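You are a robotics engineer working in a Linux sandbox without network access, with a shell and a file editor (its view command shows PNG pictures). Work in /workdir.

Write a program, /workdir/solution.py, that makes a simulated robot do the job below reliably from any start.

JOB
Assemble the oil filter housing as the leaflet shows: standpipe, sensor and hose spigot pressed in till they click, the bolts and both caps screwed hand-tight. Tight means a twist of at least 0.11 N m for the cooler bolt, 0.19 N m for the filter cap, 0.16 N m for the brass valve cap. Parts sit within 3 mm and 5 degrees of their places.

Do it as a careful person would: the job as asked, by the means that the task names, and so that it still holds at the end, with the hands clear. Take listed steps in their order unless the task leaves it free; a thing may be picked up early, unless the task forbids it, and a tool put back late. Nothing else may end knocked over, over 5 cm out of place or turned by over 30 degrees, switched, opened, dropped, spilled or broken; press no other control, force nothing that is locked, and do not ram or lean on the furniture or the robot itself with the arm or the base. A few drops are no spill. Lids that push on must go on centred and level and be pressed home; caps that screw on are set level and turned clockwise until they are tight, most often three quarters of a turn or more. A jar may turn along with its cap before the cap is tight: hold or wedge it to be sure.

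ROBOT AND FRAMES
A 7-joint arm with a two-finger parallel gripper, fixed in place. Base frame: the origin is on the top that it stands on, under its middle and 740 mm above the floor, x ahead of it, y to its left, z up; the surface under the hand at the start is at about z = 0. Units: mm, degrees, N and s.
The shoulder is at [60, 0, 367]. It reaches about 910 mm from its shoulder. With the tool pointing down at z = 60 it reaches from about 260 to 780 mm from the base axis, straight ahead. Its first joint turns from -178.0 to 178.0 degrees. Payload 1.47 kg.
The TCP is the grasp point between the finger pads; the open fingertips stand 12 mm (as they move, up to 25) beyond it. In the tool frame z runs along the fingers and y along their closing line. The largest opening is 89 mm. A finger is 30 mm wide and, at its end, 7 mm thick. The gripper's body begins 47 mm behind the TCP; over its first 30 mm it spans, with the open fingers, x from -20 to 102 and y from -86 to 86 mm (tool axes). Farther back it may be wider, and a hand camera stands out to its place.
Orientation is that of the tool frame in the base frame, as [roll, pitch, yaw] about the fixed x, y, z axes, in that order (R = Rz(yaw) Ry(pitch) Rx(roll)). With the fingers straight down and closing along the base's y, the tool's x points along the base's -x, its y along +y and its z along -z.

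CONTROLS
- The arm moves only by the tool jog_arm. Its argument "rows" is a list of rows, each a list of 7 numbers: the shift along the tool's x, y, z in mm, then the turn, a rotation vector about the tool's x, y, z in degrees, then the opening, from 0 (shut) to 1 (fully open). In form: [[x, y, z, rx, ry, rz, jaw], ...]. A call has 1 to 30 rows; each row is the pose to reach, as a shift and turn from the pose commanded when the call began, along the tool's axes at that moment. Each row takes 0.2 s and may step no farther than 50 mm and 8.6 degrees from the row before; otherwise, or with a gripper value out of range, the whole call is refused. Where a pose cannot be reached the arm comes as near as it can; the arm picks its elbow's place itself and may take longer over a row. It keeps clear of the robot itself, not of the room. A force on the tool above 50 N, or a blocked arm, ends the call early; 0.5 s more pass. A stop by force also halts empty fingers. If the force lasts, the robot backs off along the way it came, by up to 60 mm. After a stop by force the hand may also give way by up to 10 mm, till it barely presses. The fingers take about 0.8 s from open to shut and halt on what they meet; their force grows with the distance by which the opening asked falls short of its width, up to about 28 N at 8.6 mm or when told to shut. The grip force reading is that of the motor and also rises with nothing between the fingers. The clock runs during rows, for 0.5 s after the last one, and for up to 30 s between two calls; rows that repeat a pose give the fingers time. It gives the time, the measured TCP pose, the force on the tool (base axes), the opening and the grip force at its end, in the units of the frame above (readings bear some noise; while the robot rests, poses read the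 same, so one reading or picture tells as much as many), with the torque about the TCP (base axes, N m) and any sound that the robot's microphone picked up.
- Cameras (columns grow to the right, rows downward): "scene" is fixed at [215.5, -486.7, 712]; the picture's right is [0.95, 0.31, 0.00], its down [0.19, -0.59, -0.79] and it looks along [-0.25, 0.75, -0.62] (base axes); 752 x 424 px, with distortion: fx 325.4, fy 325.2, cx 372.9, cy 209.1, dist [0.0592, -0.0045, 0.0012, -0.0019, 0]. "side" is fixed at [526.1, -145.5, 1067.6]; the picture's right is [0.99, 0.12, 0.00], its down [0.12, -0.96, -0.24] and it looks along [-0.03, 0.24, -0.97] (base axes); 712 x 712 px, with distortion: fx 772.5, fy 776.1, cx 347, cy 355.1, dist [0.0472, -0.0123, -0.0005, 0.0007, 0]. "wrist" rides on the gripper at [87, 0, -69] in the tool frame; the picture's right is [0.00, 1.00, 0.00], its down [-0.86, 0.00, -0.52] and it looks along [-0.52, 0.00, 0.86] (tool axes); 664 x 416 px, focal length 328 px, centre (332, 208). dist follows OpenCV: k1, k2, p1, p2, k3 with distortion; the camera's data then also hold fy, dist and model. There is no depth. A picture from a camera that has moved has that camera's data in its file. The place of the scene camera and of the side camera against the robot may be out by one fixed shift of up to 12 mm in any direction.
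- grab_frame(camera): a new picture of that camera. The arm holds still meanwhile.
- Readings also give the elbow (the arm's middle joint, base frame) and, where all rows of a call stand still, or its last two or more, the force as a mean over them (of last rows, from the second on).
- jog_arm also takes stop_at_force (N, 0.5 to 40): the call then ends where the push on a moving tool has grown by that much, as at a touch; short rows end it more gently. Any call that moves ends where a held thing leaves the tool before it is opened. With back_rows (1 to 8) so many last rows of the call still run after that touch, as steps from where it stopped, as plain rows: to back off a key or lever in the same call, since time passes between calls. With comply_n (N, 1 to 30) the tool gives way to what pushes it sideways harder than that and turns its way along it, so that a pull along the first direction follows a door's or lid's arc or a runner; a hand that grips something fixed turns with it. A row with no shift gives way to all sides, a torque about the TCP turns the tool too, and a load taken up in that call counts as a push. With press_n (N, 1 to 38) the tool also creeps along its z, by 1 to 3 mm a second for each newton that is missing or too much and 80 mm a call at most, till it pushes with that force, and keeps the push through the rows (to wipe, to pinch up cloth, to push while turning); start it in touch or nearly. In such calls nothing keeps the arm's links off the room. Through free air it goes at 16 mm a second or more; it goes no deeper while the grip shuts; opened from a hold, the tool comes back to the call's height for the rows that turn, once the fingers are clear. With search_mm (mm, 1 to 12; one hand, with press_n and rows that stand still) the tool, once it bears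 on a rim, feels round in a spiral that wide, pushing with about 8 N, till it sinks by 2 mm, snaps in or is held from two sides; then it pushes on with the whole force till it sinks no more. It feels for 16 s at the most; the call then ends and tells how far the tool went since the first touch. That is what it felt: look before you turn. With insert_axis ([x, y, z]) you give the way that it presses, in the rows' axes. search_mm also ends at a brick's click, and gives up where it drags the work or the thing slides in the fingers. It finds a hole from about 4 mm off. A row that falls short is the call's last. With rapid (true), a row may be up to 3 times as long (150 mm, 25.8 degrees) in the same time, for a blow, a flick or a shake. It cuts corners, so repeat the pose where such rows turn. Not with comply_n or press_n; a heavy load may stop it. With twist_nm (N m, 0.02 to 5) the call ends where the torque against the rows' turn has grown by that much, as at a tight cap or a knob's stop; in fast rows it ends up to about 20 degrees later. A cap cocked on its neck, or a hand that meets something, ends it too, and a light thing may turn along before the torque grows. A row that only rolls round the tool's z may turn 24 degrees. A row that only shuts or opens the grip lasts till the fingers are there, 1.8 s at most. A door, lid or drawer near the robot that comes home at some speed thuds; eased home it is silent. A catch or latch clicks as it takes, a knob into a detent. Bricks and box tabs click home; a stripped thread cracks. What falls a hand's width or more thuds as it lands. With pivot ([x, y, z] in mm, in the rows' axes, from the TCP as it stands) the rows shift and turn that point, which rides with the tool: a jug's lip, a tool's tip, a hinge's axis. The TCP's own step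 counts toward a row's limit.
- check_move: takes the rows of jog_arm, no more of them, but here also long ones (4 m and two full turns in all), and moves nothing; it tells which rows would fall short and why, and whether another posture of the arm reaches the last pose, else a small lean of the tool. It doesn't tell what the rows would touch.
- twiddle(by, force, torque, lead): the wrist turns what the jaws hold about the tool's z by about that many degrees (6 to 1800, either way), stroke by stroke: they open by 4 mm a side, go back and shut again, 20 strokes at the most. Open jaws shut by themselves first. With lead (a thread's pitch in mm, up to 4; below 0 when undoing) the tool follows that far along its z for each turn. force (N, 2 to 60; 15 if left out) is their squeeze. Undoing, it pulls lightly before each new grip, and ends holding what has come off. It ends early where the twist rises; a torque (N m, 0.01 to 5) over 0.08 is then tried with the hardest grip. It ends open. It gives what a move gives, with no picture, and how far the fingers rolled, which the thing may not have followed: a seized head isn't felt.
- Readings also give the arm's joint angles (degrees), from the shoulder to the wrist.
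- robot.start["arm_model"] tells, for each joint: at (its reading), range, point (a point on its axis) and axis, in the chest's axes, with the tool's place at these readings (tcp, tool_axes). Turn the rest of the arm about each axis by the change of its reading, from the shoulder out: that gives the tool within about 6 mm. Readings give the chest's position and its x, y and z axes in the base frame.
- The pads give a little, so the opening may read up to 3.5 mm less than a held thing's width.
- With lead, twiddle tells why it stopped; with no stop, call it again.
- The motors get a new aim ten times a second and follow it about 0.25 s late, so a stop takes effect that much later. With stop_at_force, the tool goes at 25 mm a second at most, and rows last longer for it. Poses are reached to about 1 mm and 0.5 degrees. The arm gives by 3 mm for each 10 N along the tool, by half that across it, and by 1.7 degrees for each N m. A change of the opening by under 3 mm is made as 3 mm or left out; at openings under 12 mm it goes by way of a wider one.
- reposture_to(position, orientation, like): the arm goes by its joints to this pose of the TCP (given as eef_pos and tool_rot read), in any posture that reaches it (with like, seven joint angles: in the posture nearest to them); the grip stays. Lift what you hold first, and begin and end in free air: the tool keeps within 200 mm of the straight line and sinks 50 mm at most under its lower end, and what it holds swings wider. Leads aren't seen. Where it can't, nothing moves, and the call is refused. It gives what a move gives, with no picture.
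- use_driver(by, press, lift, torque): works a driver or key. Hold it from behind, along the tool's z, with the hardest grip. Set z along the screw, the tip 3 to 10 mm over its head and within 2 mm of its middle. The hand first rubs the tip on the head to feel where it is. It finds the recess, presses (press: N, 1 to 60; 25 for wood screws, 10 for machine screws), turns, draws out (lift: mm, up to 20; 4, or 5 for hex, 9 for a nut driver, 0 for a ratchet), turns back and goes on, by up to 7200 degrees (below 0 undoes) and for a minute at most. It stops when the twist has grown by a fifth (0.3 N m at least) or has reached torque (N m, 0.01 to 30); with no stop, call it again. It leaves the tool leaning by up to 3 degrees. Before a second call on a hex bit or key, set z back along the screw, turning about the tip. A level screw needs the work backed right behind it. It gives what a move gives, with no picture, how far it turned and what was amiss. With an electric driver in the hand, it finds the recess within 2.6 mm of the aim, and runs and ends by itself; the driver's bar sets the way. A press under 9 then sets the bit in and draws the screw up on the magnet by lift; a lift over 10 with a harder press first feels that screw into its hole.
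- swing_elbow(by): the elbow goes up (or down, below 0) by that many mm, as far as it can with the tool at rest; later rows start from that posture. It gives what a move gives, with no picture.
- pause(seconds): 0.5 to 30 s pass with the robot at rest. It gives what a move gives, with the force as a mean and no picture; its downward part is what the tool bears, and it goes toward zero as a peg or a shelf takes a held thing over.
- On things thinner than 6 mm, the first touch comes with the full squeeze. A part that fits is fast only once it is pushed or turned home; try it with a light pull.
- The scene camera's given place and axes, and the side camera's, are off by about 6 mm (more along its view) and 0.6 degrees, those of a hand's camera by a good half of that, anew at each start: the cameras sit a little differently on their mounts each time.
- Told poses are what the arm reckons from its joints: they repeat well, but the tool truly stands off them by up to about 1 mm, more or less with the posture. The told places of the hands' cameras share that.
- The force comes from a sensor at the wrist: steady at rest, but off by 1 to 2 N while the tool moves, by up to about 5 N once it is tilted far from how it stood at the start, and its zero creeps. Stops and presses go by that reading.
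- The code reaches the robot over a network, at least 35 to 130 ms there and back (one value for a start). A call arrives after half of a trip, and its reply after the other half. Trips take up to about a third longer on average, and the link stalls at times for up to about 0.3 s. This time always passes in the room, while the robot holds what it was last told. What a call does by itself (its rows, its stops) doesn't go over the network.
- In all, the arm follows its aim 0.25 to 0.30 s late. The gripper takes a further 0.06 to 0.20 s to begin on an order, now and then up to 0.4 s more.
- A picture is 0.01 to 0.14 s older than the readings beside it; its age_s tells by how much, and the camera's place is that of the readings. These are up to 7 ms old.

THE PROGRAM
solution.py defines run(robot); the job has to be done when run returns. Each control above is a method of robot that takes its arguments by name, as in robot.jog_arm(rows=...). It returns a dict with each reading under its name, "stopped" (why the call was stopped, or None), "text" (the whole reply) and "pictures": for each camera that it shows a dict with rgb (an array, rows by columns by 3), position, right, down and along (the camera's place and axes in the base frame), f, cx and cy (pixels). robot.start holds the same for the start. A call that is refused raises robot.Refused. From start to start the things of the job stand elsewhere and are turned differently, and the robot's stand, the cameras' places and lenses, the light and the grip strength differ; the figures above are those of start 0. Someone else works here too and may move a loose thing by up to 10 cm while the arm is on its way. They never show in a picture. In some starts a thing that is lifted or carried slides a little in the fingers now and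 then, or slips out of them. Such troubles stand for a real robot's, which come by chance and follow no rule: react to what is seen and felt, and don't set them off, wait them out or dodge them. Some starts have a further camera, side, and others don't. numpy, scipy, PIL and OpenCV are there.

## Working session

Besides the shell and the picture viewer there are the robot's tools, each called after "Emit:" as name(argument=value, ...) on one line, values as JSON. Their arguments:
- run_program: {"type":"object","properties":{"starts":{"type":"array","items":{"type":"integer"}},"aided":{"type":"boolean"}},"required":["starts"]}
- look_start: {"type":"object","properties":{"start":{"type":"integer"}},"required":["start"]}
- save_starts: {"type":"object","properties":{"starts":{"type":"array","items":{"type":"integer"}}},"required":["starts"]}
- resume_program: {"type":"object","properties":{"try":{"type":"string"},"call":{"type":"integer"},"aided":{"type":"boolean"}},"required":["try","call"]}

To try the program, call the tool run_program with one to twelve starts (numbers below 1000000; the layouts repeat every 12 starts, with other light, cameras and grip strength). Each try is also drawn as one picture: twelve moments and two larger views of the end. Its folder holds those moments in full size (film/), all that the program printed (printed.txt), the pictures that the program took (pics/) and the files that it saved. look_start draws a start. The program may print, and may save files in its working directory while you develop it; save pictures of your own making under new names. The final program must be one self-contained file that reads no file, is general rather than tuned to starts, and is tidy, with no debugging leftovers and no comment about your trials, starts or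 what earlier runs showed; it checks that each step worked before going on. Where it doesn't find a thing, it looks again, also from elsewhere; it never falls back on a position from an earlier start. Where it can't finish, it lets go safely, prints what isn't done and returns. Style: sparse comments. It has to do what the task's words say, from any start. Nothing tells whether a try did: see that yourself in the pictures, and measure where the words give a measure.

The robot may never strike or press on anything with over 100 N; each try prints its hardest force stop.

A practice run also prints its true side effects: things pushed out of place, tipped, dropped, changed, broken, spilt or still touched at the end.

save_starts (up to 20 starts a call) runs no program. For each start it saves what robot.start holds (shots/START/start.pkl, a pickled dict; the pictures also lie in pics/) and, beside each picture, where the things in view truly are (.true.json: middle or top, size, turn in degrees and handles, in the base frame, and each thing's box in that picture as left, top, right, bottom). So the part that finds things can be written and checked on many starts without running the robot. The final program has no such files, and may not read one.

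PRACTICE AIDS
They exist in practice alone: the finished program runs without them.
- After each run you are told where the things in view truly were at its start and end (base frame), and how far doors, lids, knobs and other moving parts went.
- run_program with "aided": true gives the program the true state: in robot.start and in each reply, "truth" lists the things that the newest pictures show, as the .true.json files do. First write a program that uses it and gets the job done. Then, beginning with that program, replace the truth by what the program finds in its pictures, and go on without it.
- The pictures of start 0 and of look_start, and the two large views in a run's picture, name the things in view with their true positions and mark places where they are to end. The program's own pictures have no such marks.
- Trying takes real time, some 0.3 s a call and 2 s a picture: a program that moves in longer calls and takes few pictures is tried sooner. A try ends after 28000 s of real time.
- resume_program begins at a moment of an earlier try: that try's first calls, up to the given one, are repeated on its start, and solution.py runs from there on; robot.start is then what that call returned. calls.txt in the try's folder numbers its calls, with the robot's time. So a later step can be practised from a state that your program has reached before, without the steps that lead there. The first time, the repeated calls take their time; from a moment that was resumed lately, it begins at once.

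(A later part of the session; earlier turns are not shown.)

```bash
cd /workdir && cat src/a_base.py src/b_world.py
```

```text
"""Assemble the oil filter housing in the leaflet's order.

Units are mm, degrees and N. A pose is a pair (position, rotation matrix) in the base frame.
"""
import copy
import functools
import itertools

import cv2
import numpy as np
from scipy.ndimage import map_coordinates
from scipy.optimize import least_squares
from scipy.spatial.transform import Rotation

EX, EY, UP = np.eye(3)


class Failed(Exception):
    """A step did not work."""


# ---------------------------------------------------------------- geometry

def norm(v):
    return np.linalg.norm(v, axis=-1)


def unit(v):
    v = np.asarray(v, float)
    return v / np.maximum(norm(v), 1e-9)[..., None]


def turn(vector):
    return Rotation.from_rotvec(np.asarray(vector, float), degrees=True).as_matrix()


def turn_of(R):
    return Rotation.from_matrix(R).as_rotvec(degrees=True)


def heading(yaw, rise=0.0):
    yaw, rise = np.radians(yaw), np.radians(rise)
    return np.array([np.cos(yaw) * np.cos(rise), np.sin(yaw) * np.cos(rise), np.sin(rise)])


def yaw_of(v):
    return float(np.degrees(np.arctan2(v[1], v[0])))


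def angle(a, b):
    return float(np.degrees(np.arccos(np.clip(unit(a) @ unit(b), -1, 1))))


def frame(z, x=None):
    """The rotation with this z axis whose x axis lies nearest to x."""
    z = unit(z)
    x = np.asarray((EX if abs(z[0]) < 0.8 else EY) if x is None else x, float)
    x = unit(x - z * (x @ z))
    return np.column_stack([x, np.cross(z, x), z])


def swing(a, b):
    """The least rotation that takes direction a to b."""
    axis = np.cross(a, b)
    return turn((unit(axis) if norm(axis) > 1e-8 else frame(a)[:, 0]) * angle(a, b))


def ring(count):
    t = np.linspace(0, 2 * np.pi, count, endpoint=False)
    return np.column_stack([np.cos(t), np.sin(t), 0 * t])


class Place:
    """An upright frame on the bench."""

    def __init__(self, origin, yaw):
        self.origin = np.array([origin[0], origin[1], origin[2] if len(origin) > 2 else 0.0], float)
        self.yaw = float(yaw)
        self.R = turn(UP * yaw)

    def at(self, points):
        return np.asarray(points, float) @ self.R.T + self.origin

    def local(self, points):
        return (np.asarray(points, float) - self.origin) @ self.R


# ---------------------------------------------------------------- pictures

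# Weights of the logarithms of red, green and blue.
MIXES = {"light": (1 / 3, 1 / 3, 1 / 3), "dark": (-1 / 3, -1 / 3, -1 / 3), "orange": (1, -1, 0), "green": (-0.5, 1, -0.5),
         "blue": (-1, 0, 1), "grey": (-1, 0, 1), "yellow": (0.5, 0.5, -1), "purple": (0.5, -1, 0.5)}


class View:
    """A picture and its camera. mount is the camera's error on its bracket: shift and turn."""

    def __init__(self, picture, mount=None):
        self.rgb = np.ascontiguousarray(picture["rgb"])
        self.told = np.array(picture["position"], float)
        axes = np.array([picture["right"], picture["down"], picture["along"]], float).T
        self.told_axes = Rotation.from_matrix(axes).as_matrix()
        self.focal = np.array([picture["f"], picture.get("fy", picture["f"])], float)
        self.centre = np.array([picture["cx"], picture["cy"]], float)
        self.dist = picture.get("dist")
        self.size = np.array(self.rgb.shape[1::-1])
        self.free = np.ones(self.rgb.shape[:2], np.uint8)
        self.remount(np.zeros(6) if mount is None else mount)

    def remount(self, mount):
        self.eye = self.told + self.told_axes @ mount[:3]
        self.axes = self.told_axes @ turn(mount[3:])

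    def project(self, points):
        c = (np.asarray(points, float) - self.eye) @ self.axes
        xy = c[..., :2] / np.maximum(c[..., 2:], 1.0)
        if self.dist is not None:
            k1, k2, p1, p2 = self.dist[:4]
            xy = np.clip(xy, -2.2, 2.2)
            x, y = xy[..., 0], xy[..., 1]
            r2 = x * x + y * y
            k = 1 + k1 * r2 + k2 * r2 * r2
            xy = np.stack([x * k + 2 * p1 * x * y + p2 * (r2 + 2 * x * x),
                           y * k + 2 * p2 * x * y + p1 * (r2 + 2 * y * y)], -1)
        return xy * self.focal + self.centre

    def shows(self, pixels, border=4):
        inside = ((pixels >= border) & (pixels < self.size - border - 1)).all(-1)
        u, v = np.moveaxis(np.clip(pixels, 0, self.size - 1).round().astype(int), -1, 0)
        return inside & (self.free[v, u] > 0)

    @functools.lru_cache(maxsize=6)
    def channels(self):
        return cv2.split(np.log(blur(self.rgb.astype(np.float32), 0.6) + 12))

    def map(self, name):
        """A one-channel version of the picture in which a certain look is high."""
        return sum(np.float32(w) * c for w, c in zip(MIXES[name], self.channels()))

    def flatten(self, image, grid):
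        """Resample an image at a grid of points in the room; also tell which of them it shows."""
        pixels = self.project(grid).astype(np.float32)
        out = cv2.remap(image, pixels[..., 0], pixels[..., 1], cv2.INTER_LINEAR, borderMode=cv2.BORDER_REPLICATE)
        return out, self.shows(pixels)


def level_grid(low, high, step, z):
    x, y = np.meshgrid(np.arange(low[0], high[0], step), np.arange(low[1], high[1], step))
    return np.stack([x, y, np.full_like(x, z, dtype=float)], -1).astype(float)


def blur(image, sigma):
    return cv2.GaussianBlur(image, (0, 0), sigma)


# ---------------------------------------------------------------- the things of the job

DECK = 43.7
LEDGE = 8.0
RACK_TOP = 26.0
FLANGE = 9.0
BORE = np.array([-145.0, 0.0])
BOSS = np.array([-89.0, -68.0])
BOSS_TOP = 53.0
RIM = 74.6

# Holes in the housing's frame: x, y and radius.
HOLES = {
    "orange seal": [(-32, -20, 11.4), (32, 20, 11.4)],
    "green seal": [(32, -20, 9.4), (-32, 20, 9.4)],
    "bolt": [(-66, 28, 4.4), (66, 28, 4.4), (-66, -28, 4.4), (66, -28, 4.4)],
    "sensor": [(-19, -68, 6.4)],
    "spigot": [(43, -68, 8.4)],
}

# Where things stand in the rack's frame: x, y and the height of their foot.
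RACK_SEATS = {
    "orange seal": [(0, 0, 26), (54, 0, 26)],
    "green seal": [(108, 0, 26), (162, 0, 26)],
    "piston": [(0, 104, 21)],
    "spring": [(162, 104, 21)],
    "brass cap": [(108, 156, 26)],
}

# Outlines of the round parts from foot to top: height along the axis, radius.
PROFILES = {
    "orange seal": [(0, 10.5), (14, 10.5)],
    "green seal": [(0, 8.5), (14, 8.5)],
    "bolt": [(0, 2.7), (1, 3.7), (18.8, 3.7), (18.8, 8.2), (20, 8.2), (20, 7.6), (30, 7.2)],
    "sensor": [(0, 4.3), (1.2, 5.4), (14.3, 5.4), (14.3, 11), (23.8, 11), (23.8, 9.1), (42, 8.5)],
    "spigot": [(0, 6.2), (1, 7.3), (13.7, 7.6), (13.7, 12.8), (17, 12.8), (17, 9), (48, 9)],
    "standpipe": [(0, 5.5), (1.2, 6.9), (10, 7), (10, 15), (14.3, 15), (14.3, 10.1), (75, 10.1), (84, 6.3)],
    "piston": [(0, 7), (20, 7), (20, 3.5), (28, 3.2)],
    "spring": [(0, 6.4), (19, 6.4)],
    "brass cap": [(0, 14.5), (11, 14.5), (11, 13), (44, 13)],
    "filter": [(0, 23.5), (72, 23.5)],
    "filter cap": [(0, 28.3), (10.5, 28.3), (10.5, 32.5), (14.7, 32.5), (14.7, 29.6), (63.3, 28.8), (67.3, 23.6),
                   (67.3, 17.5), (80, 17.3)],
}
COOLER_PLATE = (78, 40)
COOLER_BLOCK = (37, 28.5)
COOLER_TOP = 47.0
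LEAFLET = (420, 320)
LEAFLET_LEAN = 20.0


class Solid:
    """A box whose edges along its z are rounded; with full rounding, a cylinder."""

    def __init__(self, centre, R, half, corner=0.0):
        self.centre, self.R = np.asarray(centre, float), R
        self.half, self.corner = np.asarray(half, float), corner
        self.reach = np.abs(R) @ self.half

    def distance(self, points):
        d = np.abs((points - self.centre) @ self.R) - self.half
        x, y, z = d[..., 0] + self.corner, d[..., 1] + self.corner, d[..., 2]
        side = np.hypot(np.maximum(x, 0), np.maximum(y, 0)) + np.minimum(np.maximum(x, y), 0) - self.corner
        return np.hypot(np.maximum(side, 0), np.maximum(z, 0)) + np.minimum(np.maximum(side, z), 0)


def block(place, low, high, corner=0.0):
    low, high = np.array(low, float), np.array(high, float)
    return Solid(place.at((low + high) / 2), place.R, (high - low) / 2, corner)


def pillar(place, xy, radius, low, high):
    return Solid(place.at([xy[0], xy[1], (low + high) / 2]), place.R, (radius, radius, (high - low) / 2), radius)


def clearance(points, radii, solids, limit=30.0):
    """How far each ball stands off the solids and the bench, up to the limit."""
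    flat = points.reshape(-1, 3)
    radii = np.broadcast_to(radii, points.shape[:-1]).ravel()
    out = np.minimum(limit, flat[:, 2] - radii)
    span = radii + limit
    low, high = (flat - span[:, None]).min(0), (flat + span[:, None]).max(0)
    x, y, z = flat.T.copy()
    for s in solids:
        if (s.centre - s.reach > high).any() or (s.centre + s.reach < low).any():
            continue
        i = np.flatnonzero(np.abs(z - s.centre[2]) < span + s.reach[2])
        i = i[(np.abs(x[i] - s.centre[0]) < span[i] + s.reach[0]) & (np.abs(y[i] - s.centre[1]) < span[i] + s.reach[1])]
        if len(i):
            out[i] = np.minimum(out[i], s.distance(flat[i]) - radii[i])
    return out.reshape(points.shape[:-1])


def hidden(points, eye, solids, start=2.0):
    """Which points the solids hide from the eye."""
    flat = points.reshape(-1, 3)
    out = np.zeros(len(flat), bool)
    for s in solids:
        o, d = (flat - s.centre) @ s.R, (eye - flat) @ s.R
        length = norm(d)
        d = d / length[:, None] + 1e-9
        a, b = (-s.half - o) / d, (s.half - o) / d
        near, far = np.maximum(np.minimum(a, b).max(1), start), np.minimum(np.maximum(a, b).min(1), length)
        i = np.flatnonzero((near < far) & ~out)
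        if len(i):
            t = near[i, None] + (far - near)[i, None] * np.linspace(0.04, 0.96, 9)
            out[i] = s.distance(flat[i, None] + t[..., None] * (d[i] @ s.R.T)[:, None]).min(1) < -0.3
    return out.reshape(points.shape[:-1])


class Part:
    """A part with the middle of its foot at pos; the z of R points to its top."""

    def __init__(self, kind, pos, R):
        self.kind, self.pos, self.R = kind, np.array(pos, float), R
        self.fitted = False
        self.score = 0.0
        self.views = []

    @property
    def axis(self):
        return self.R[:, 2]

    @property
    def lying(self):
        return abs(self.axis[2]) < 0.7

    @property
    def length(self):
        return COOLER_TOP if self.kind == "cooler" else PROFILES[self.kind][-1][0]

    @property
    def radius(self):
        return 85.0 if self.kind == "cooler" else max(r for _, r in PROFILES[self.kind])

    @property
    def middle(self):
        return self.pos + self.axis * self.length / 2

    def moved(self, pos, R):
        return Part(self.kind, pos, R)

    def solids(self):
        if self.kind == "cooler":
            return [Solid(self.pos + self.axis * FLANGE / 2, self.R, (*COOLER_PLATE, FLANGE / 2), 9),
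                    Solid(self.middle, self.R, (*COOLER_BLOCK, COOLER_TOP / 2), 9)]
        out = []
        for (s0, r0), (s1, r1) in zip(PROFILES[self.kind], PROFILES[self.kind][1:]):
            if s1 > s0:
                r = (r0 + r1) / 2
                out.append(Solid(self.pos + self.axis * (s0 + s1) / 2, self.R, (r, r, (s1 - s0) / 2), r))
        return out

    def balls(self):
        """Balls that stand for the part while it is carried: x, y, z, radius in its own frame."""
        if self.kind == "cooler":
            return np.array([(x, y, 4.5, 4.5) for x in np.linspace(-74, 74, 11) for y in np.linspace(-36, 36, 6)])
        out = []
        for s in Part(self.kind, (0, 0, 0), np.eye(3)).solids():
            r, z, h = s.half[0], s.centre[2], s.half[2]
            size = min(r, h, 6.0)
            for level in np.linspace(z - h + size, z + h - size, int(np.ceil(h / size / 1.5))):
                around = ring(10 if r > 12 else 6) * (r - size) if r > size + 0.5 else np.zeros((1, 3))
                out += [(x, y, level, size) for x, y, _ in around]
        return np.array(out)


BASE = Place((0, 0), 0)
STAND = [
    block(BASE, (-138, -128, 68), (140, 216, 101)),
    pillar(BASE, (0, 0), 128, 0, 70),
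    pillar(BASE, (-92, 172), 29, 100, 1400),
    pillar(BASE, (-92, 172), 44, 100, 118),
]
COLUMN = pillar(BASE, (60, 0), 52, 100, 330)
HEADROOM = 76.0
BLANKET = block(BASE, (-2000, -2000, -10), (2000, 2000, HEADROOM))


class World:
    """What is known of the bench."""

    def __init__(self):
        self.housing = self.rack = self.leaflet = None
        self.parts = []

    def instead(self, part, other):
        """A copy in which another part takes the place of this one."""
        world = copy.copy(self)
        world.parts = [other if p is part else p for p in self.parts]
        return world

    def loose(self, kind):
        return [p for p in self.parts if p.kind == kind and not p.fitted]

    def fitted(self, kind):
        return [p for p in self.parts if p.kind == kind and p.fitted]

    def housing_solids(self, cup=True):
        h = self.housing
        out = [block(h, (-203, -98, 0), (97, 58, LEDGE), 6),
               block(h, (-124, -42, 0), (81, 42, DECK), 10),
               block(h, (-108, -89, 0), (63, -20, DECK), 12),
               pillar(h, BORE, 39, 0, DECK),
               pillar(h, BOSS, 10.5, DECK, BOSS_TOP)]
        out += [pillar(h, xy, 5.5, LEDGE, 12) for xy in itertools.product((-193, 87), (-88, 48))]
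        return out + [pillar(h, BORE, 33.5, DECK, RIM)] * cup

    def room(self):
        out = list(STAND)
        if self.housing is None:
            return out
        out.append(block(self.housing, (-2000, 440, -100), (2000, 900, 2000)))
        if self.leaflet is None:
            return out + [block(self.housing, (-400, 130, 0), (260, 440, 150)),
                          block(self.housing, (-400, 180, 0), (260, 440, 310))]
        R = self.leaflet.R @ turn(-EX * LEAFLET_LEAN)
        w, h = LEAFLET[0] / 2 + 5, LEAFLET[1] / 2
        return out + [Solid(self.leaflet.origin + R @ (0, 6, h), R, (w, 10, h + 4)),
                      block(self.leaflet, (-w, 55, 0), (w, 215, 150))]

    def solids(self, without=(), cup=True):
        out = self.room()
        if self.housing is not None:
            out += self.housing_solids(cup)
        if self.rack is not None:
            out.append(block(self.rack, (-27, -27, 0), (189, 183, RACK_TOP), 3))
        for part in self.parts:
            if not any(part is w for w in without):
                out += part.solids()
        return out

    def floor(self, point):
        """The height of the fixed surface under a point."""
        tops = [0.0]
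        for s in self.housing_solids(False)[:4] + [block(self.rack, (-27, -27, 0), (189, 183, RACK_TOP))]:
            if s.distance(np.array([point[0], point[1], s.centre[2]])) < 0:
                tops.append(s.centre[2] + s.half[2])
        return max(tops)
```

```bash
cd /workdir && cat src/c_motion.py src/f_arm.py
```

```text
# ---------------------------------------------------------------- the arm's shape and paths

# The arm with all joints at zero.
JOINT_POINTS = np.array([[60, 0, 367], [60, 0, 367], [60, 0, 660], [112.5, 0, 660],
                         [35, 0, 1002.5], [35, 0, 1002.5], [-41, 0, 1099.5]])
JOINT_AXES = np.array([UP, EY, UP, EY, UP, EY, UP])
TCP_AT_ZERO = np.array([-41, 0, 1249.5])
TOOL_AT_ZERO = np.diag([-1.0, -1.0, 1.0])
JOINT_LOW = np.array([-171, -110, -168, 27, -168, -55, -168.0])
JOINT_HIGH = np.array([171, 112, 168, 173, 168, 128, 168.0])
SHOULDER = JOINT_POINTS[0]
OPEN = 88.8
CAMERA_AT = np.array([87.0, 0.0, -69.0])
CAMERA_AXES = frame((-0.517, 0, 0.856), EY)

# Link, ball centre with all joints at zero, radius.
ARM_BALLS = np.array([
    (0, 60, -25, 367, 60), (0, 60, 25, 367, 60),
    (1, 60, 85, 367, 60), (1, 60, 90, 425, 54), (1, 60, 75, 480, 54), (1, 60, 20, 510, 54), (1, 60, 0, 550, 52),
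    (2, 70, 0, 595, 52), (2, 112, 30, 660, 58), (2, 112, -15, 660, 58), (2, 95, 25, 625, 54),
    (3, 112, -70, 660, 58), (3, 75, -75, 700, 50), (3, 38, -65, 738, 52), (3, 35, 0, 738, 54),
    (3, 35, 0, 780, 50), (3, 35, 0, 820, 50),
    (4, 35, 0, 850, 49), (4, 35, -35, 885, 43), (4, 35, -60, 922, 40), (4, 35, -62, 962, 42), (4, 35, -55, 1002, 50),
    (5, 35, -10, 1002, 52), (5, 35, 28, 1002, 52), (5, -5, 8, 1002, 52), (5, -43, 0, 995, 53),
    (5, -41, 0, 1035, 47), (5, -41, 0, 1068, 44),
], float)
ARM_LINKS = ARM_BALLS[:, 0].astype(int)


def tip_of(gap):
    """How far the fingertips stand beyond the TCP."""
    return float(np.sqrt(55 ** 2 - (gap / 2 - 8.9) ** 2) - 30)


@functools.lru_cache(maxsize=256)
def finger_balls(gap):
    tip, inner = tip_of(gap), gap / 2
    out = [(x, inner + 3.5, tip - z, 3.5) for x in np.linspace(-12, 12, 5) for z in (3.5, 9, 15, 22, 30, 38)]
    out += [(x, inner + y, tip - 1, 1) for x in np.linspace(-14, 14, 5) for y in (1, 6)]
    out += [(x, inner + y, tip - z, 1) for x in (-14.5, 14.5) for y in (1, 6) for z in (5, 10, 16)]
    out += [(x, inner + 9, tip - z, 4.5) for x in (-6, 0, 6) for z in (15, 22, 29, 36)]
    out += [(x, inner + 8, tip - 45, 9) for x in (-8, 8)]
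    knuckle = np.array([inner + 9, tip - 45])
    corner = np.array([np.interp(gap, (0, 27, OPEN), (44, 55, 76)), np.interp(gap, (0, 27, OPEN), (-50, -54, -75))])
    for share in (0.35, 0.7, 1.0):
        out.append((0, *(knuckle + share * (corner - knuckle)), 13))
    out.append((0, *(corner + (40, -90)) / 2, 14))
    out = np.array(out)
    return np.vstack([out, out * (1, -1, 1, 1)])


BODY_BALLS = np.array(
    [(x, y, -57, 12) for x in (-10, 10) for y in (-38, -19, 0, 19, 38)]
    + [(x, y, z, 18) for x in (-18, 18) for y in (-35, -12, 12, 35) for z in (-72, -95)]
    + [(0, y, z, 40) for y in (-15, 15) for z in (-115, -140)]
    + [(0, 0, -172, 42), (0, -44, -168, 16)]
    + [(-47, y, z, 16) for y in (-9, 9) for z in (-89, -106)]
    + [(93, 0, -81, 25), (70, 0, -102, 14), (50, 0, -113, 14)], float)


def hand_balls(gap, load=None):
    """Balls of the hand in the tool's frame; load is a part with its pose in that frame."""
    out = [finger_balls(gap), BODY_BALLS]
    if load is not None:
        b = load.balls()
        out.append(np.column_stack([b[:, :3] @ load.R.T + load.pos, b[:, 3]]))
    return np.vstack(out)


def hand_clearance(p, R, balls, solids, limit=12.0):
    """The least clearance of the hand at each of several poses."""
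    points = balls[:, :3] @ np.swapaxes(R, -1, -2) + p[..., None, :]
    return clearance(points, balls[:, 3], solids + [COLUMN], limit).min(-1)


def about(axis, degrees):
    a = np.radians(degrees)[..., None, None]
    K = np.cross(np.eye(3), axis)
    return np.eye(3) + np.sin(a) * K + (1 - np.cos(a)) * (K @ K)


def links(q):
    """Turn and shift of each link from its place at zero, for rows of joint angles."""
    R, t = np.tile(np.eye(3), (len(q), 1, 1)), np.zeros((len(q), 3))
    turns, shifts = [], []
    for i in range(7):
        pivot = R @ JOINT_POINTS[i] + t
        R = R @ about(JOINT_AXES[i], q[:, i])
        t = pivot - R @ JOINT_POINTS[i]
        turns.append(R)
        shifts.append(t)
    return np.stack(turns, 1), np.stack(shifts, 1)


def tool_pose(q):
    R, t = links(np.atleast_2d(q))
    return R[:, 6] @ TCP_AT_ZERO + t[:, 6], R[:, 6] @ TOOL_AT_ZERO


def arm_clearance(q, solids, hand=None, limit=30.0):
    """The least clearance of the arm, and of the hand if given, for rows of joint angles."""
    R, t = links(q)
    points = (R[:, ARM_LINKS] @ ARM_BALLS[:, 1:4, None])[..., 0] + t[:, ARM_LINKS]
    radii = ARM_BALLS[:, 4]
    out = clearance(points, radii, solids, limit).min(1)
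    low, far = ARM_LINKS < 2, ARM_LINKS > 3
    own = norm(points[:, far, None] - points[:, None, low]) - radii[far, None] - radii[low]
    out = np.minimum(out, own.min((1, 2)) + 14)
    out = np.minimum(out, (COLUMN.distance(points[:, far]) - radii[far]).min(1) + 6)
    p, T = R[:, 6] @ TCP_AT_ZERO + t[:, 6], R[:, 6] @ TOOL_AT_ZERO
    bulk = np.array([(93, 0, -81, 25), (0, 45, -65, 40), (0, -45, -65, 40), (0, 0, -120, 55), (0, 0, 0, 40)])
    near = ARM_LINKS < 4
    body = bulk[:, :3] @ np.swapaxes(T, 1, 2) + p[:, None]
    own = norm(body[:, :, None] - points[:, None, near]) - bulk[:, 3, None] - radii[near]
    out = np.minimum(out, own.min((1, 2)) + 5)
    return out if hand is None else np.minimum(out, hand_clearance(p, T, hand, solids, limit))


def postures(p, R, step=4.0):
    """The postures that reach each pose, sampled along joint 7: angles (n, k, 7) and cost (n, k)."""
    q7 = np.tile(np.arange(JOINT_LOW[6], JOINT_HIGH[6] + 1, step), 2)
    side = np.repeat([1.0, -1.0], len(q7) // 2)
    R6 = (R @ TOOL_AT_ZERO)[:, None] @ about(UP, -q7)
    span = p[:, None] - R6 @ (TCP_AT_ZERO - JOINT_POINTS[5]) - SHOULDER
    upper, fore = JOINT_POINTS[3] - SHOULDER, JOINT_POINTS[4] - JOINT_POINTS[3]
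    bend = (norm(span) ** 2 - upper @ upper - fore @ fore) / (2 * norm(upper) * norm(fore))
    q4 = np.arccos(np.clip(bend, -1, 1)) + np.arctan2(upper[0], upper[2]) - np.arctan2(fore[0], fore[2])
    s4, c4 = np.sin(q4), np.cos(q4)
    beta = np.arctan2(c4 * upper[0] - s4 * upper[2] + fore[0], s4 * upper[0] + c4 * upper[2] + fore[2])
    n, y6 = unit(span), R6[..., 1]
    along = (n * y6).sum(-1)
    across = y6 - along[..., None] * n
    sb, cb = np.sin(beta)[..., None], np.cos(beta)[..., None]
    c = -cb[..., 0] * along / (np.abs(sb[..., 0]) * np.maximum(norm(across), 1e-6))
    across = unit(across)
    m = c[..., None] * across + (side * np.sqrt(np.maximum(0, 1 - c * c)))[..., None] * np.cross(n, across)
    z4 = cb * n + np.abs(sb) * m
    x4 = (n - cb * z4) / sb
    y4 = np.cross(z4, x4)
    x3, z3 = c4[..., None] * x4 + s4[..., None] * z4, c4[..., None] * z4 - s4[..., None] * x4
    q5 = np.arctan2(-(y6 * x4).sum(-1), (y6 * y4).sum(-1))
    q6 = np.arctan2((R6[..., 2] * np.cross(y6, z4)).sum(-1), (R6[..., 2] * z4).sum(-1))
    both = []
    for s in (1, -1):
        both.append(np.stack([np.arctan2(s * z3[..., 1], s * z3[..., 0]), s * np.arccos(np.clip(z3[..., 2], -1, 1)),
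                              np.arctan2(s * y4[..., 2], -s * x3[..., 2]), q4, q5, q6,
                              np.broadcast_to(np.radians(q7), q4.shape)], -1))
    q = np.degrees(np.concatenate(both, 1))
    room = np.minimum(q - JOINT_LOW, JOINT_HIGH - q)
    valid = np.tile((np.abs(bend) < 1) & (np.abs(c) < 1), 2) & (room.min(-1) > 0)
    level = unit(np.cross(UP, n))
    swivel = np.tile(np.degrees(np.arccos(np.clip((y4 * level).sum(-1), -1, 1))), 2)
    cost = ((swivel / 45) ** 2 + (q[..., 2] / 90) ** 2 + (q[..., 4] / 130) ** 2
            + (np.maximum(0, 1 - room / (20, 20, 25, 14, 25, 20, 30)) ** 2).sum(-1) * 2)
    return q, np.where(valid, cost, np.inf)


def follow(q, p, R):
    """The postures nearest to rows of joint angles that reach the given poses, and their misses."""
    q = np.array(np.atleast_2d(q), float)
    for _ in range(7):
        T, t = links(q)
        tcp = T[:, 6] @ TCP_AT_ZERO + t[:, 6]
        error = np.hstack([(p - tcp) / 300, np.radians(turn_of(R @ np.swapaxes(T[:, 6] @ TOOL_AT_ZERO, 1, 2)))])
        axes = (T @ JOINT_AXES[:, :, None])[..., 0]
        arms = tcp[:, None] - (T @ JOINT_POINTS[:, :, None])[..., 0] - t
        J = np.concatenate([np.cross(axes, arms) / 300, axes], 2)
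        move = (J @ np.linalg.solve(np.swapaxes(J, 1, 2) @ J + 3e-4 * np.eye(6), error[..., None]))[..., 0]
        q += np.degrees(move * np.minimum(1, 0.3 / (np.abs(move).max(1, keepdims=True) + 1e-9)))
    return q, norm(error) * 300


def within_limits(q):
    return ((q > JOINT_LOW - 1) & (q < JOINT_HIGH + 1)).all(-1)


def travel(a, b):
    return norm((b - a) * (1, 1, 0.7, 0.8, 0.5, 0.5, 0.35))


def line_posture(points, R, solids, near=None, extra=None):
    """The best posture from which the tool can follow the points at one orientation.

    Returns the joint angles at each point and a cost, or None.
    """
    q, cost = (a[0] for a in postures(points[-1][None], R[None], 3.0))
    if near is not None:
        cost = cost + travel(near, q) / 200
    if extra is not None:
        cost = cost + extra(q)
    order = np.argsort(cost)[:min(70, np.isfinite(cost).sum())]
    if not len(order):
        return None
    q, cost = q[order], cost[order]
    room = arm_clearance(q, solids)
    keep = np.flatnonzero(room > 2)
    keep = keep[np.argsort((cost + (30 - room) / 15)[keep])[:12]]
    if not len(keep):
        return None
    chain, cost, room = [q[keep]], cost[keep], room[keep]
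    for p in points[-2::-1]:
        q, miss = follow(chain[0], p, R)
        cost = np.where((miss < 1) & within_limits(q), cost + (np.abs(q - chain[0]).max(1) / 40) ** 2, np.inf)
        room = np.minimum(room, arm_clearance(q, solids))
        chain.insert(0, q)
    cost = np.where(room > 2, cost + (30 - room) / 15, np.inf)
    i = cost.argmin()
    return (np.array(chain)[:, i], float(cost[i])) if np.isfinite(cost[i]) else None


class Router:
    """Finds a chain of straight moves in joint space that keeps the arm and hand off the solids."""

    MARGIN = 16.0

    def __init__(self, solids, hand, rng):
        self.solids, self.hand, self.rng = solids, hand, rng
        self.ends = self.slack = self.low = None

    def fits(self, q):
        off = np.stack([travel(end, q) for end in self.ends], 1)
        need = np.minimum(self.MARGIN, (self.slack + off * 0.6).min(1))
        return (arm_clearance(q, self.solids, self.hand, self.MARGIN + 1) >= need) & (
            self.lowest(q) >= np.minimum(HEADROOM + 4, (self.low + off * 0.6).min(1)))

    def lowest(self, q):
        p, R = tool_pose(q)
        return (R[:, 2] @ self.hand[:, :3].T - self.hand[:, 3]).min(1) + p[:, 2]

    def reach(self, a, b):
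        """The share of the way from a to b that is free."""
        share = np.linspace(0, 1, int(travel(a, b) / 1.6) + 2)[1:]
        for i in range(0, len(share), 24):
            ok = self.fits(a + share[i:i + 24, None] * (b - a))
            if not ok.all():
                return max(0.0, share[i + ok.argmin()] - 2 * share[0])
        return 1.0

    def free(self, a, b):
        return self.fits(a + np.linspace(0.1, 0.9, 7)[:, None] * (b - a)).all() and self.reach(a, b) == 1

    def raised(self, q, height):
        p, R = tool_pose(q)
        inward = unit((SHOULDER - p[0]) * (1, 1, 0)) * (0.5 if q[3] < 60 else 0)
        return np.clip(follow(q, p + (UP + inward) * height, R)[0][0], JOINT_LOW, JOINT_HIGH)

    def route(self, start, goal, rounds=500):
        self.ends = np.array([start, goal])
        self.slack = arm_clearance(self.ends, self.solids, self.hand, self.MARGIN + 1) - 1.5
        self.low = self.lowest(self.ends) - 3
        if self.free(start, goal):
            return [start, goal]
        for height in (40, 90, 160):
            for way in ([self.raised((start + goal) / 2, height)],
                        [self.raised(start, height), self.raised(goal, height)]):
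                path = [start, *way, goal]
                if all(self.free(a, b) for a, b in zip(path, path[1:])):
                    return self.shorten(path)
        return self.grow(start, goal, rounds)

    def grow(self, start, goal, rounds):
        trees = [([start], [-1]), ([goal], [-1])]

        def extend(tree, target, most):
            nodes, parents = tree
            i = int(travel(np.array(nodes), target).argmin())
            full = min(1.0, most / (travel(nodes[i], target) + 1e-6))
            end = nodes[i] + (target - nodes[i]) * full
            share = self.reach(nodes[i], end)
            if share * travel(nodes[i], end) < 2 and share < 1:
                return 0.0
            nodes.append(nodes[i] + (end - nodes[i]) * share)
            parents.append(i)
            return share * full

        for n in range(rounds):
            one, other = trees[n % 2], trees[1 - n % 2]
            if n < 4:
                target = self.raised(one[0][0], 120 if n < 2 else 250)
            else:
                centre = start + (goal - start) * self.rng.random()
                target = np.clip(centre + self.rng.normal(0, 25 + 50 * self.rng.random(), 7), JOINT_LOW, JOINT_HIGH)
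            if extend(one, target, 50) and extend(other, one[0][-1], 1e4) == 1:
                halves = []
                for nodes, parents in trees:
                    i, half = len(nodes) - 1, []
                    while i >= 0:
                        half.append(nodes[i])
                        i = parents[i]
                    halves.append(half)
                return self.shorten(halves[0][::-1] + halves[1][1:])
        return None

    def shorten(self, path):
        for _ in range(3):
            out, i = [path[0]], 0
            while i < len(path) - 1:
                i = next(j for j in range(len(path) - 1, i, -1) if j == i + 1 or self.free(path[i], path[j]))
                out.append(path[i])
            for i in range(1, len(out) - 1):
                for share in (0.6, 0.3):
                    q = out[i] + ((out[i - 1] + out[i + 1]) / 2 - out[i]) * share
                    if self.free(out[i - 1], q) and self.free(q, out[i + 1]):
                        out[i] = q
                        break
            path = out
        return path


# ---------------------------------------------------------------- driving the arm

class Arm:
    """The robot, with its last readings and the pose it was last told."""

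    def __init__(self, robot, world):
        self.robot, self.world = robot, world
        self.rng = np.random.default_rng(1)
        self.mount = np.zeros(6)
        self.load = None
        self.read(robot.start)
        self.aim = (self.p, self.R)
        self.opening = self.gap

    def read(self, reply):
        self.reply = reply
        self.p = np.array(reply["eef_pos"], float)
        self.R = Rotation.from_euler("xyz", reply["tool_rot"], degrees=True).as_matrix()
        self.q = np.array(reply["joint angles"], float)
        self.gap = float(reply["finger_gap"])
        self.force = np.array(reply["contact_force"], float)
        return reply

    def call(self, name, **arguments):
        try:
            reply = self.read(getattr(self.robot, name)(**arguments))
        except self.robot.Refused as refusal:
            raise Failed(f"{name} was refused: {refusal}")
        trace(self, name, arguments)  #DBG
        return reply

    def jog(self, poses, **options):
        """Run one row for each pose. Returns why the arm stopped early, or None."""
        p0, R0 = self.aim
        jaw = float(np.clip(self.opening / OPEN, 0, 1))
        rows = [[*map(float, R0.T @ (p - p0)), *map(float, turn_of(R0.T @ R)), jaw] for p, R in poses]
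        stopped = self.call("jog_arm", rows=rows, **options)["stopped"]
        lost = stopped or "press_n" in options or norm(self.p - poses[-1][0]) > 14
        self.aim = (self.p, self.R) if lost else poses[-1]
        return stopped

    def slide(self, p, R=None, step=25.0, rest=0, **options):
        """Move the tool along a straight line."""
        p0, R0 = self.aim
        spin = np.zeros(3) if R is None else turn_of(R @ R0.T)
        count = int(np.clip(np.ceil(max(norm(p - p0) / step, norm(spin) / 6)), 1, 30 - rest))
        poses = [(p0 + (p - p0) * s, turn(spin * s) @ R0) for s in np.arange(1, count + 1) / count]
        return self.jog(poses + poses[-1:] * rest, **options)

    def set_gap(self, gap):
        self.opening = float(np.clip(gap, 0, OPEN))
        self.jog([self.aim] * 3)

    def hand(self):
        return hand_balls(self.gap, self.load)

    def hop(self, q):
        p, R = (a[0] for a in tool_pose(q))
        orientation = Rotation.from_matrix(R @ turn((0.003, 0.004, 0))).as_euler("xyz", degrees=True)
        stopped = self.call("reposture_to", position=p.tolist(), orientation=orientation.tolist(), like=q.tolist())["stopped"]
        self.aim = (self.p, self.R) if stopped else (p, R)
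        if stopped:
            raise Failed(f"the arm was stopped on its way: {stopped}")

    def go(self, goal):
        """Go to a posture by short joint moves round whatever is known to be in the way."""
        for attempt in range(4):
            router = Router(self.world.solids(), self.hand(), self.rng)
            router.MARGIN = (16.0, 24.0, 10.0, 16.0)[attempt]
            path = router.route(self.q, goal)
            if path is None:
                if attempt >= 2:
                    break
                continue
            try:
                for q in self.stages(path, 1.0 if attempt == 0 else 0.5):
                    self.hop(q)
                    if travel(self.q, q) > 22:
                        break
                else:
                    return
            except Failed as trouble:
                print("  route:", trouble)  #DBG
                if "refused" not in str(trouble):
                    raise
        raise Failed("there is no free way for the arm")

    @staticmethod
    def stages(path, scale):
        """Cut a path into hops so short that the arm goes them as planned."""
        for a, b in zip(path, path[1:]):
            for count in range(1, 20):
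                q = a + np.linspace(0, 1, 2 * count + 1)[:, None] * (b - a)
                p = tool_pose(q)[0]
                bow = norm(p[1::2] - (p[:-1:2] + p[2::2]) / 2).max()
                if np.abs((b - a) * (1, 1, 1, 1, 0.8, 1, 0.5)).max() / count < 50 * scale and bow < 35 * scale:
                    break
            yield from q[2::2]

    def view(self, camera="wrist"):
        reply = self.robot.grab_frame(camera=camera)
        view = self.make_view(reply["pictures"][camera], camera)
        keep_view(self, view, reply["pictures"][camera], camera)  #DBG
        return view

    def make_view(self, picture, camera):
        if camera != "wrist":
            return View(picture)
        view = View(picture, self.mount)
        R = view.told_axes @ CAMERA_AXES.T
        view.tool = (self.p, self.R)
        for x, y, z, r in finger_balls(self.gap):
            centre = view.told + R @ ((x, y, z) - CAMERA_AT)
            depth = (centre - view.eye) @ view.axes[:, 2]
            if depth > 25:
                size = (r + 2.2) * view.focal[0] / depth * norm(centre - view.eye) / depth
                cv2.circle(view.free, tuple(int(c) for c in view.project(centre).round()), int(size), 0, -1)
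        return view

    def look(self, target, distance, slants=(0, 15, 30), prefer=None, avoid=(), upper=25.0):
        """Take a picture of a point from about that distance, as nearly from the first slant as may be.

        prefer rates the camera's axes; avoid holds views whose line of sight is not to be repeated.
        """
        solids = self.world.solids()
        poses, costs = [], []
        for slant, scale in itertools.product(slants, (1.0, 1.25, 1.6)):
            for bearing in range(0, 360, 30) if slant else (0,):
                sight = -heading(bearing, 90 - slant)
                eye = target - sight * distance * scale
                if hidden(target[None], eye, solids + [COLUMN], upper)[0]:
                    continue
                again = sum(3 * max(0.0, 1 - angle(sight, target - v.eye) / 30) for v in avoid)
                for roll in range(0, 360, 30):
                    axes = frame(sight, heading(roll)) @ turn(-EX * 6)
                    R = axes @ CAMERA_AXES.T
                    poses.append((eye - R @ CAMERA_AT, R))
                    costs.append(abs(slant - slants[0]) / 14 + (scale - 1) * 4 + again + (prefer(axes) if prefer else 0))
        if not poses:
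            raise Failed("there is no line of sight")
        p, R = (np.array(a) for a in zip(*poses))
        q, cost = postures(p, R, 8.0)
        cost = cost + travel(self.q, q) / 90
        pick = cost.argmin(1)
        q, cost = q[np.arange(len(p)), pick], cost.min(1) + costs
        order = np.argsort(cost)[:np.isfinite(cost).sum()]
        tries = 0
        for i in range(0, len(order), 30):
            some = order[i:i + 30]
            for j in some[arm_clearance(q[some], solids + [BLANKET], self.hand()) > 12]:
                try:
                    self.go(q[j])
                    return self.view()
                except Failed:
                    tries += 1
                    if tries > 3:
                        raise
        raise Failed("there is no place to look from")
```

```bash
cd /workdir && cat src/d_vision.py
```

```text
# ---------------------------------------------------------------- fitting outlines to pictures

class Outline:
    """Points on a thing's edges in its own frame, with the edges' directions and the way out.

    Across each edge the picture map named in looks falls outward; a name with "?" may also rise.
    """

    def __init__(self, points, tangents, outward, looks):
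        self.points = np.asarray(points, float)
        self.tangents = np.broadcast_to(tangents, self.points.shape)
        self.outward = np.broadcast_to(outward, self.points.shape)
        self.looks = np.broadcast_to(np.asarray(looks, "U8"), len(self.points))

    def __add__(self, other):
        return Outline(*(np.concatenate([getattr(self, k), getattr(other, k)])
                         for k in ("points", "tangents", "outward", "looks")))

    def __len__(self):
        return len(self.points)

    def only(self, keep):
        return Outline(self.points[keep], self.tangents[keep], self.outward[keep], self.looks[keep])

    def seen(self, view, pos, R):
        """Pixels and outward normals in the picture."""
        points = self.points @ R.T + pos
        pixels = view.project(points)
        t = unit(view.project(points + self.tangents @ R.T * 0.3) - pixels)
        normals = np.column_stack([t[:, 1], -t[:, 0]])
        out = view.project(points + self.outward @ R.T * 0.3) - pixels
        return pixels, normals * np.where((normals * out).sum(1) < 0, -1, 1)[:, None]


def join(outlines):
    return sum(outlines[1:], outlines[0])


def circle(centre, radius, look, count=24):
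    out = ring(count)
    return Outline(np.asarray(centre) + out * radius, np.cross(UP, out), out, look)


def segment(a, b, outward, look, count):
    a, b = np.asarray(a, float), np.asarray(b, float)
    return Outline(a + ((np.arange(count) + 0.5) / count)[:, None] * (b - a), unit(b - a), outward, look)


def rectangle(low, high, z, look, inset=10.0, spacing=8.0):
    (x0, y0), (x1, y1) = low, high
    nx, ny = int((x1 - x0) / spacing), int((y1 - y0) / spacing)
    return join([segment((x0 + inset, y, z), (x1 - inset, y, z), s * EY, look, nx) for y, s in ((y0, -1), (y1, 1))]
                + [segment((x, y0 + inset, z), (x, y1 - inset, z), s * EX, look, ny) for x, s in ((x0, -1), (x1, 1))])


def steps_across(view, outline, pixels, normals, width):
    """The fall of each point's map over one pixel, at offsets along its normal."""
    offsets = np.linspace(-width, width, 2 * int(np.ceil(width * 3)) + 1)
    falls = np.zeros((len(pixels), len(offsets)))
    for look in set(outline.looks):
        i = outline.looks == look
        at = (pixels[i, None] + offsets[:, None] * normals[i, None]).astype(np.float32)
        half = (0.6 * normals[i, None]).astype(np.float32)
        image = view.map(look.rstrip("?"))
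        inner, outer = (map_coordinates(image, np.moveaxis((at + s * half)[..., ::-1], -1, 0), order=1, mode="nearest")
                        for s in (-1, 1))
        falls[i] = np.abs(inner - outer) if look.endswith("?") else inner - outer
    return offsets, falls


def find_edges(view, outline, pos, R, width):
    """The picture's edge next to each point: pixels, normals and weights from 0 to 1."""
    pixels, normals = outline.seen(view, pos, R)
    offsets, falls = steps_across(view, outline, pixels, normals, width)
    j = (falls * (1 - 0.4 * (offsets / width) ** 2)).argmax(1)
    rows, k = np.arange(len(j)), np.clip(j, 1, len(offsets) - 2)
    near = np.clip(k[:, None] + np.arange(-3, 4), 0, len(offsets) - 1)
    share = np.maximum(falls[rows[:, None], near] - 0.6 * falls[rows, k, None], 0) + 1e-9
    shift = (share * offsets[near]).sum(1) / share.sum(1)
    weight = np.clip((falls[rows, k] - 0.015) / 0.06, 0, 1) * (j == k)
    return pixels + shift[:, None] * normals, normals, weight


def visible(view, outline, pos, R, solids):
    points = outline.points @ R.T + pos
    keep = view.shows(view.project(points))
    if keep.any() and solids:
        keep[keep] = ~hidden(points[keep], view.eye, solids)
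    return outline.only(keep)


def fit_outline(views, outline_for, pose_of, spread, widths, solids=()):
    """Fit the numbers x of pose_of(x) so that the outline lies on the pictures' edges.

    x starts at zero, and spread tells how far each number may be off.
    """
    x = np.zeros(len(spread))
    spread = np.asarray(spread, float)
    for width in widths:
        pos, R = pose_of(x)
        marks = []
        for view in views:
            outline = visible(view, outline_for(view, pos, R), pos, R, solids)
            if len(outline):
                marks.append((view, outline.points, *find_edges(view, outline, pos, R, width)))
        if not marks:
            break

        def misses(x):
            pos, R = pose_of(x)
            return np.concatenate([((v.project(p @ R.T + pos) - e) * n).sum(1) for v, p, e, n, _ in marks])

        weight = np.concatenate([m[4] for m in marks])
        miss = misses(x)
        J = np.column_stack([(misses(x + d) - miss) / 0.01 for d in np.eye(len(x)) * 0.01])
        move = np.zeros(len(x))
        for scale in (width, width / 2, width / 3, width / 4):
            w = weight / (1 + ((miss + J @ move) / max(scale, 0.5)) ** 2) / max(width / 2, 1.0) ** 2
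            move = -np.linalg.solve(J.T @ (J * w[:, None]) + np.diag(spread ** -2), J.T @ (w * miss) + x / spread ** 2)
        x = x + move
    return x


def support(view, outline, pos, R, solids=(), width=1.0, full=0.08):
    """How well the picture bears out the visible outline, from 0 to 1, and the share that is visible."""
    shown = visible(view, outline, pos, R, solids)
    if len(shown) < 6:
        return 0.0, 0.0
    _, falls = steps_across(view, shown, *shown.seen(view, pos, R), width)
    return float(np.clip(falls.max(1) / full, 0, 1).mean()), len(shown) / len(outline)


def level_pose(pos, R):
    """pose_of for a shift and a turn about the vertical."""
    return lambda x: (pos + x[:3], turn(UP * x[3]) @ R)


def best_shift(view, outline, pos, R, reach, solids=()):
    """The level shift within reach that lays the outline best on the picture's edges."""
    outline = visible(view, outline, pos, R, solids)
    if len(outline) < 6:
        return np.zeros(3)
    step = max(0.8, reach / 12)
    shifts = level_grid((-reach, -reach), (reach + 0.1, reach + 0.1), step, 0).reshape(-1, 3)
    _, normals = outline.seen(view, pos, R)
    pixels = view.project((outline.points @ R.T + pos)[None] + shifts[:, None])
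    half = normals * max(1.0, step * view.focal[0] / norm(pos - view.eye))
    total = np.zeros(len(shifts))
    for look in set(outline.looks):
        i = outline.looks == look
        image = view.map(look.rstrip("?"))
        inner, outer = (cv2.remap(image, (pixels[:, i] + s * half[i]).astype(np.float32), None, cv2.INTER_LINEAR,
                                  borderMode=cv2.BORDER_REPLICATE) for s in (-1, 1))
        total += np.tanh((np.abs(inner - outer) if look.endswith("?") else inner - outer) / 0.2).sum(1)
    return shifts[total.argmax()]


# ---------------------------------------------------------------- housing, rack and leaflet

def spots(view, look, grid, radius, full=0.15):
    """How much each point of a level grid looks like a spot of that size."""
    size = radius / (grid[0, 1, 0] - grid[0, 0, 0])
    image, seen = view.flatten(view.map(look), grid)
    return np.clip((blur(image, size * 0.6) - blur(image, size * 2)) / full, -0.5, 1) * seen


def find_pattern(marks, grid, yaws):
    """The place at which the maps are highest at their points, and its score."""
    step = grid[0, 1, 0] - grid[0, 0, 0]
    pad, (h, w) = int(280 / step), grid.shape[:2]
    marks = [(np.pad(image, pad), np.array(points, float)[:, :2]) for image, points in marks]
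    best = (-1e9, None)
    for yaw in yaws:
        total = np.zeros((h, w), np.float32)
        for image, points in marks:
            for u, v in np.round(points @ turn(UP * yaw)[:2, :2].T / step).astype(int) + pad:
                total += image[v:v + h, u:u + w]
        i = np.unravel_index(total.argmax(), total.shape)
        if total[i] > best[0]:
            best = (float(total[i]), Place(grid[i][:2], yaw))
    return best


def spot_rack(view):
    grid = level_grid((-850, -900), (980, 900), 4, 36)
    marks = [(spots(view, look, grid, radius, 0.25), RACK_SEATS[kind]) for kind, look, radius in
             (("orange seal", "orange", 10), ("green seal", "green", 9), ("spring", "blue", 7), ("brass cap", "yellow", 14))]
    score, place = find_pattern(marks, grid, range(0, 360, 3))
    return score / 6, place


def spot_housing(view, guess):
    grid = level_grid(guess.origin - 220, guess.origin + 220, 2, DECK)
    ports = sum((HOLES[k] for k in ("orange seal", "green seal", "sensor", "spigot")), [])
    marks = [(spots(view, "dark", grid, 9, 0.25), ports), (spots(view, "dark", grid, 5, 0.25), HOLES["bolt"]),
             (spots(view, "light", grid, 22, 0.1) / 2, [(0, 0), (10, -50), (-50, -55), (-100, 0), (0, 25), (55, 0)])]
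    score, place = find_pattern(marks, grid, guess.yaw + np.arange(-40, 40, 1.5))
    return score / 13, place


def housing_outline():
    holes = [circle((x, y, DECK), r, "dark", 32 if r > 8 else 20) for x, y, r in sum(HOLES.values(), [])]
    return join(holes + [circle((*BORE, DECK), 7.4, "dark")])


def register(view, outline, place, reach, yaws, solids):
    """The pose near a place at which a level outline lies best on one picture: quality, position, rotation."""
    middle, found = outline.points.mean(0), []
    for yaw in yaws:
        R = turn(UP * (place.yaw + yaw))
        pos = place.at(middle) - R @ middle
        pose_of = level_pose(pos + best_shift(view, outline, pos, R, reach, solids), R)
        pos, R = pose_of(fit_outline([view], lambda *_: outline, pose_of, (5, 5, 5, 3), (4, 2.5, 1.5, 1.2), solids))
        quality, share = support(view, outline, pos, R, solids)
        found.append((quality * min(1.0, share / 0.4), pos, R))
    return max(found, key=lambda f: f[0])


def calibrate(views, housing, solids):
    """Fit the hand camera's mount and the housing's place together to several pictures of the holes."""
    outline, mount = housing_outline(), np.zeros(6)
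    for reach, yaws in ((14, (0, -2, 2)), (3, (0,))):
        marks = []
        for view in views:
            view.remount(mount)
            quality, pos, R = register(view, outline, housing, reach, yaws, solids)
            if quality > 0.93:
                shown = visible(view, outline, pos, R, solids)
                marks.append((view, shown.points, *find_edges(view, shown, pos, R, 1.2)))
        if len(marks) < 3:
            raise Failed("the housing's holes are not seen")

        def misses(x):
            place, drifts = Place(housing.origin + x[6:9], housing.yaw + x[9]), x[10:].reshape(-1, 3)
            out = [x[:3] / 4, x[3:6] / 0.4, x[8:9] / 0.5, x[10:] / 0.35]
            for (view, points, edges, normals, weight), drift in zip(marks, drifts):
                view.remount(x[:6])
                out.append(((view.project(place.at(points) + drift) - edges) * normals).sum(1) * weight)
            return np.concatenate(out)

        x = least_squares(misses, np.zeros(10 + 3 * len(marks)), max_nfev=12).x
        say("calibration", x[:10], len(marks), round(np.std(misses(x)), 2), round(np.std(x[10:]), 2))  #DBG
        mount, housing = x[:6], Place(housing.origin[:2] + x[6:8], housing.yaw + x[9])
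    return mount, housing


def rack_outline():
    holes = [(x, 52, 4.3) for x in (0, 54, 108, 162)] + [(54, 104, 6.3), (108, 104, 8.3), (0, 156, 7.3)]
    return (join([circle((x, y, RACK_TOP), r, "dark") for x, y, r in holes])
            + rectangle((-27, -27), (189, 183), RACK_TOP - 1, "yellow", spacing=12))


def fit_rack(views, rack, solids, reach=16):
    """The rack's place from a near guess, and how well the pictures bear it out."""
    outline = rack_outline()
    view = max(views, key=lambda v: len(visible(v, outline, rack.origin, rack.R, solids)) / norm(v.eye - rack.origin) ** 0.3)
    best = (-1.0, rack)
    for yaw in rack.yaw + np.array([0, -3, 3]):
        R = turn(UP * yaw)
        pos = rack.at([81, 78, 0]) - R @ (81, 78, 0)
        pose_of = level_pose(pos + best_shift(view, outline, pos, R, reach, solids), R)
        pos, R = pose_of(fit_outline(views, lambda *_: outline, pose_of, (5, 5, 0.3, 3), (5, 3, 2, 1.5), solids))
        holes = outline.only(outline.looks == "dark")
        quality = support(view, holes, pos, R, solids)[0]
        if quality > best[0]:
            best = (quality, Place(pos[:2], yaw_of(R[:, 0])))
    return best


def leaflet_outline():
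    w, up = LEAFLET[0] / 2, turn(-EX * LEAFLET_LEAN) @ UP
    return join([segment((-w, 0, 1), (w, 0, 1), -EY, "light", 24)]
                + [segment((s * w, 0, 1), s * w * EX + up * 170, s * EX, "light", 10) for s in (-1, 1)])


def find_leaflet(views, housing, solids):
    """The middle of the leaflet's foot and its yaw, or None."""
    outline = leaflet_outline()
    shifts = housing.at(level_grid((-330, 70), (200, 330), 6, 0).reshape(-1, 3))
    best = (0.0, None)
    for yaw in housing.yaw + np.arange(-30, 31, 2):
        R = turn(UP * yaw)
        total, count = np.zeros((len(shifts), len(outline))), np.zeros((len(shifts), len(outline)))
        for view in views:
            inner, outer = (view.project(shifts[:, None] + (outline.points + s * 5 * outline.outward) @ R.T)
                            for s in (-1, 1))
            seen = view.shows(inner) & view.shows(outer)
            a, b = (cv2.remap(view.map("light"), p.astype(np.float32), None, cv2.INTER_LINEAR) for p in (inner, outer))
            total += np.clip((a - b) / 0.4, -0.3, 1) * seen
            count += seen
        score = (total / (count + 0.3)).mean(1)
        if score.max() > best[0]:
            best = (float(score.max()), Place(shifts[score.argmax()][:2], yaw))
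    print("leaflet score", round(best[0], 2))  #DBG
    if best[0] < 0.45:
        return None
    pose_of = level_pose(best[1].origin, best[1].R)
    pos, R = pose_of(fit_outline(views, lambda *_: outline, pose_of, (6, 6, 0.3, 2), (5, 3), solids))
    return Place(pos[:2], yaw_of(R[:, 0]))
```

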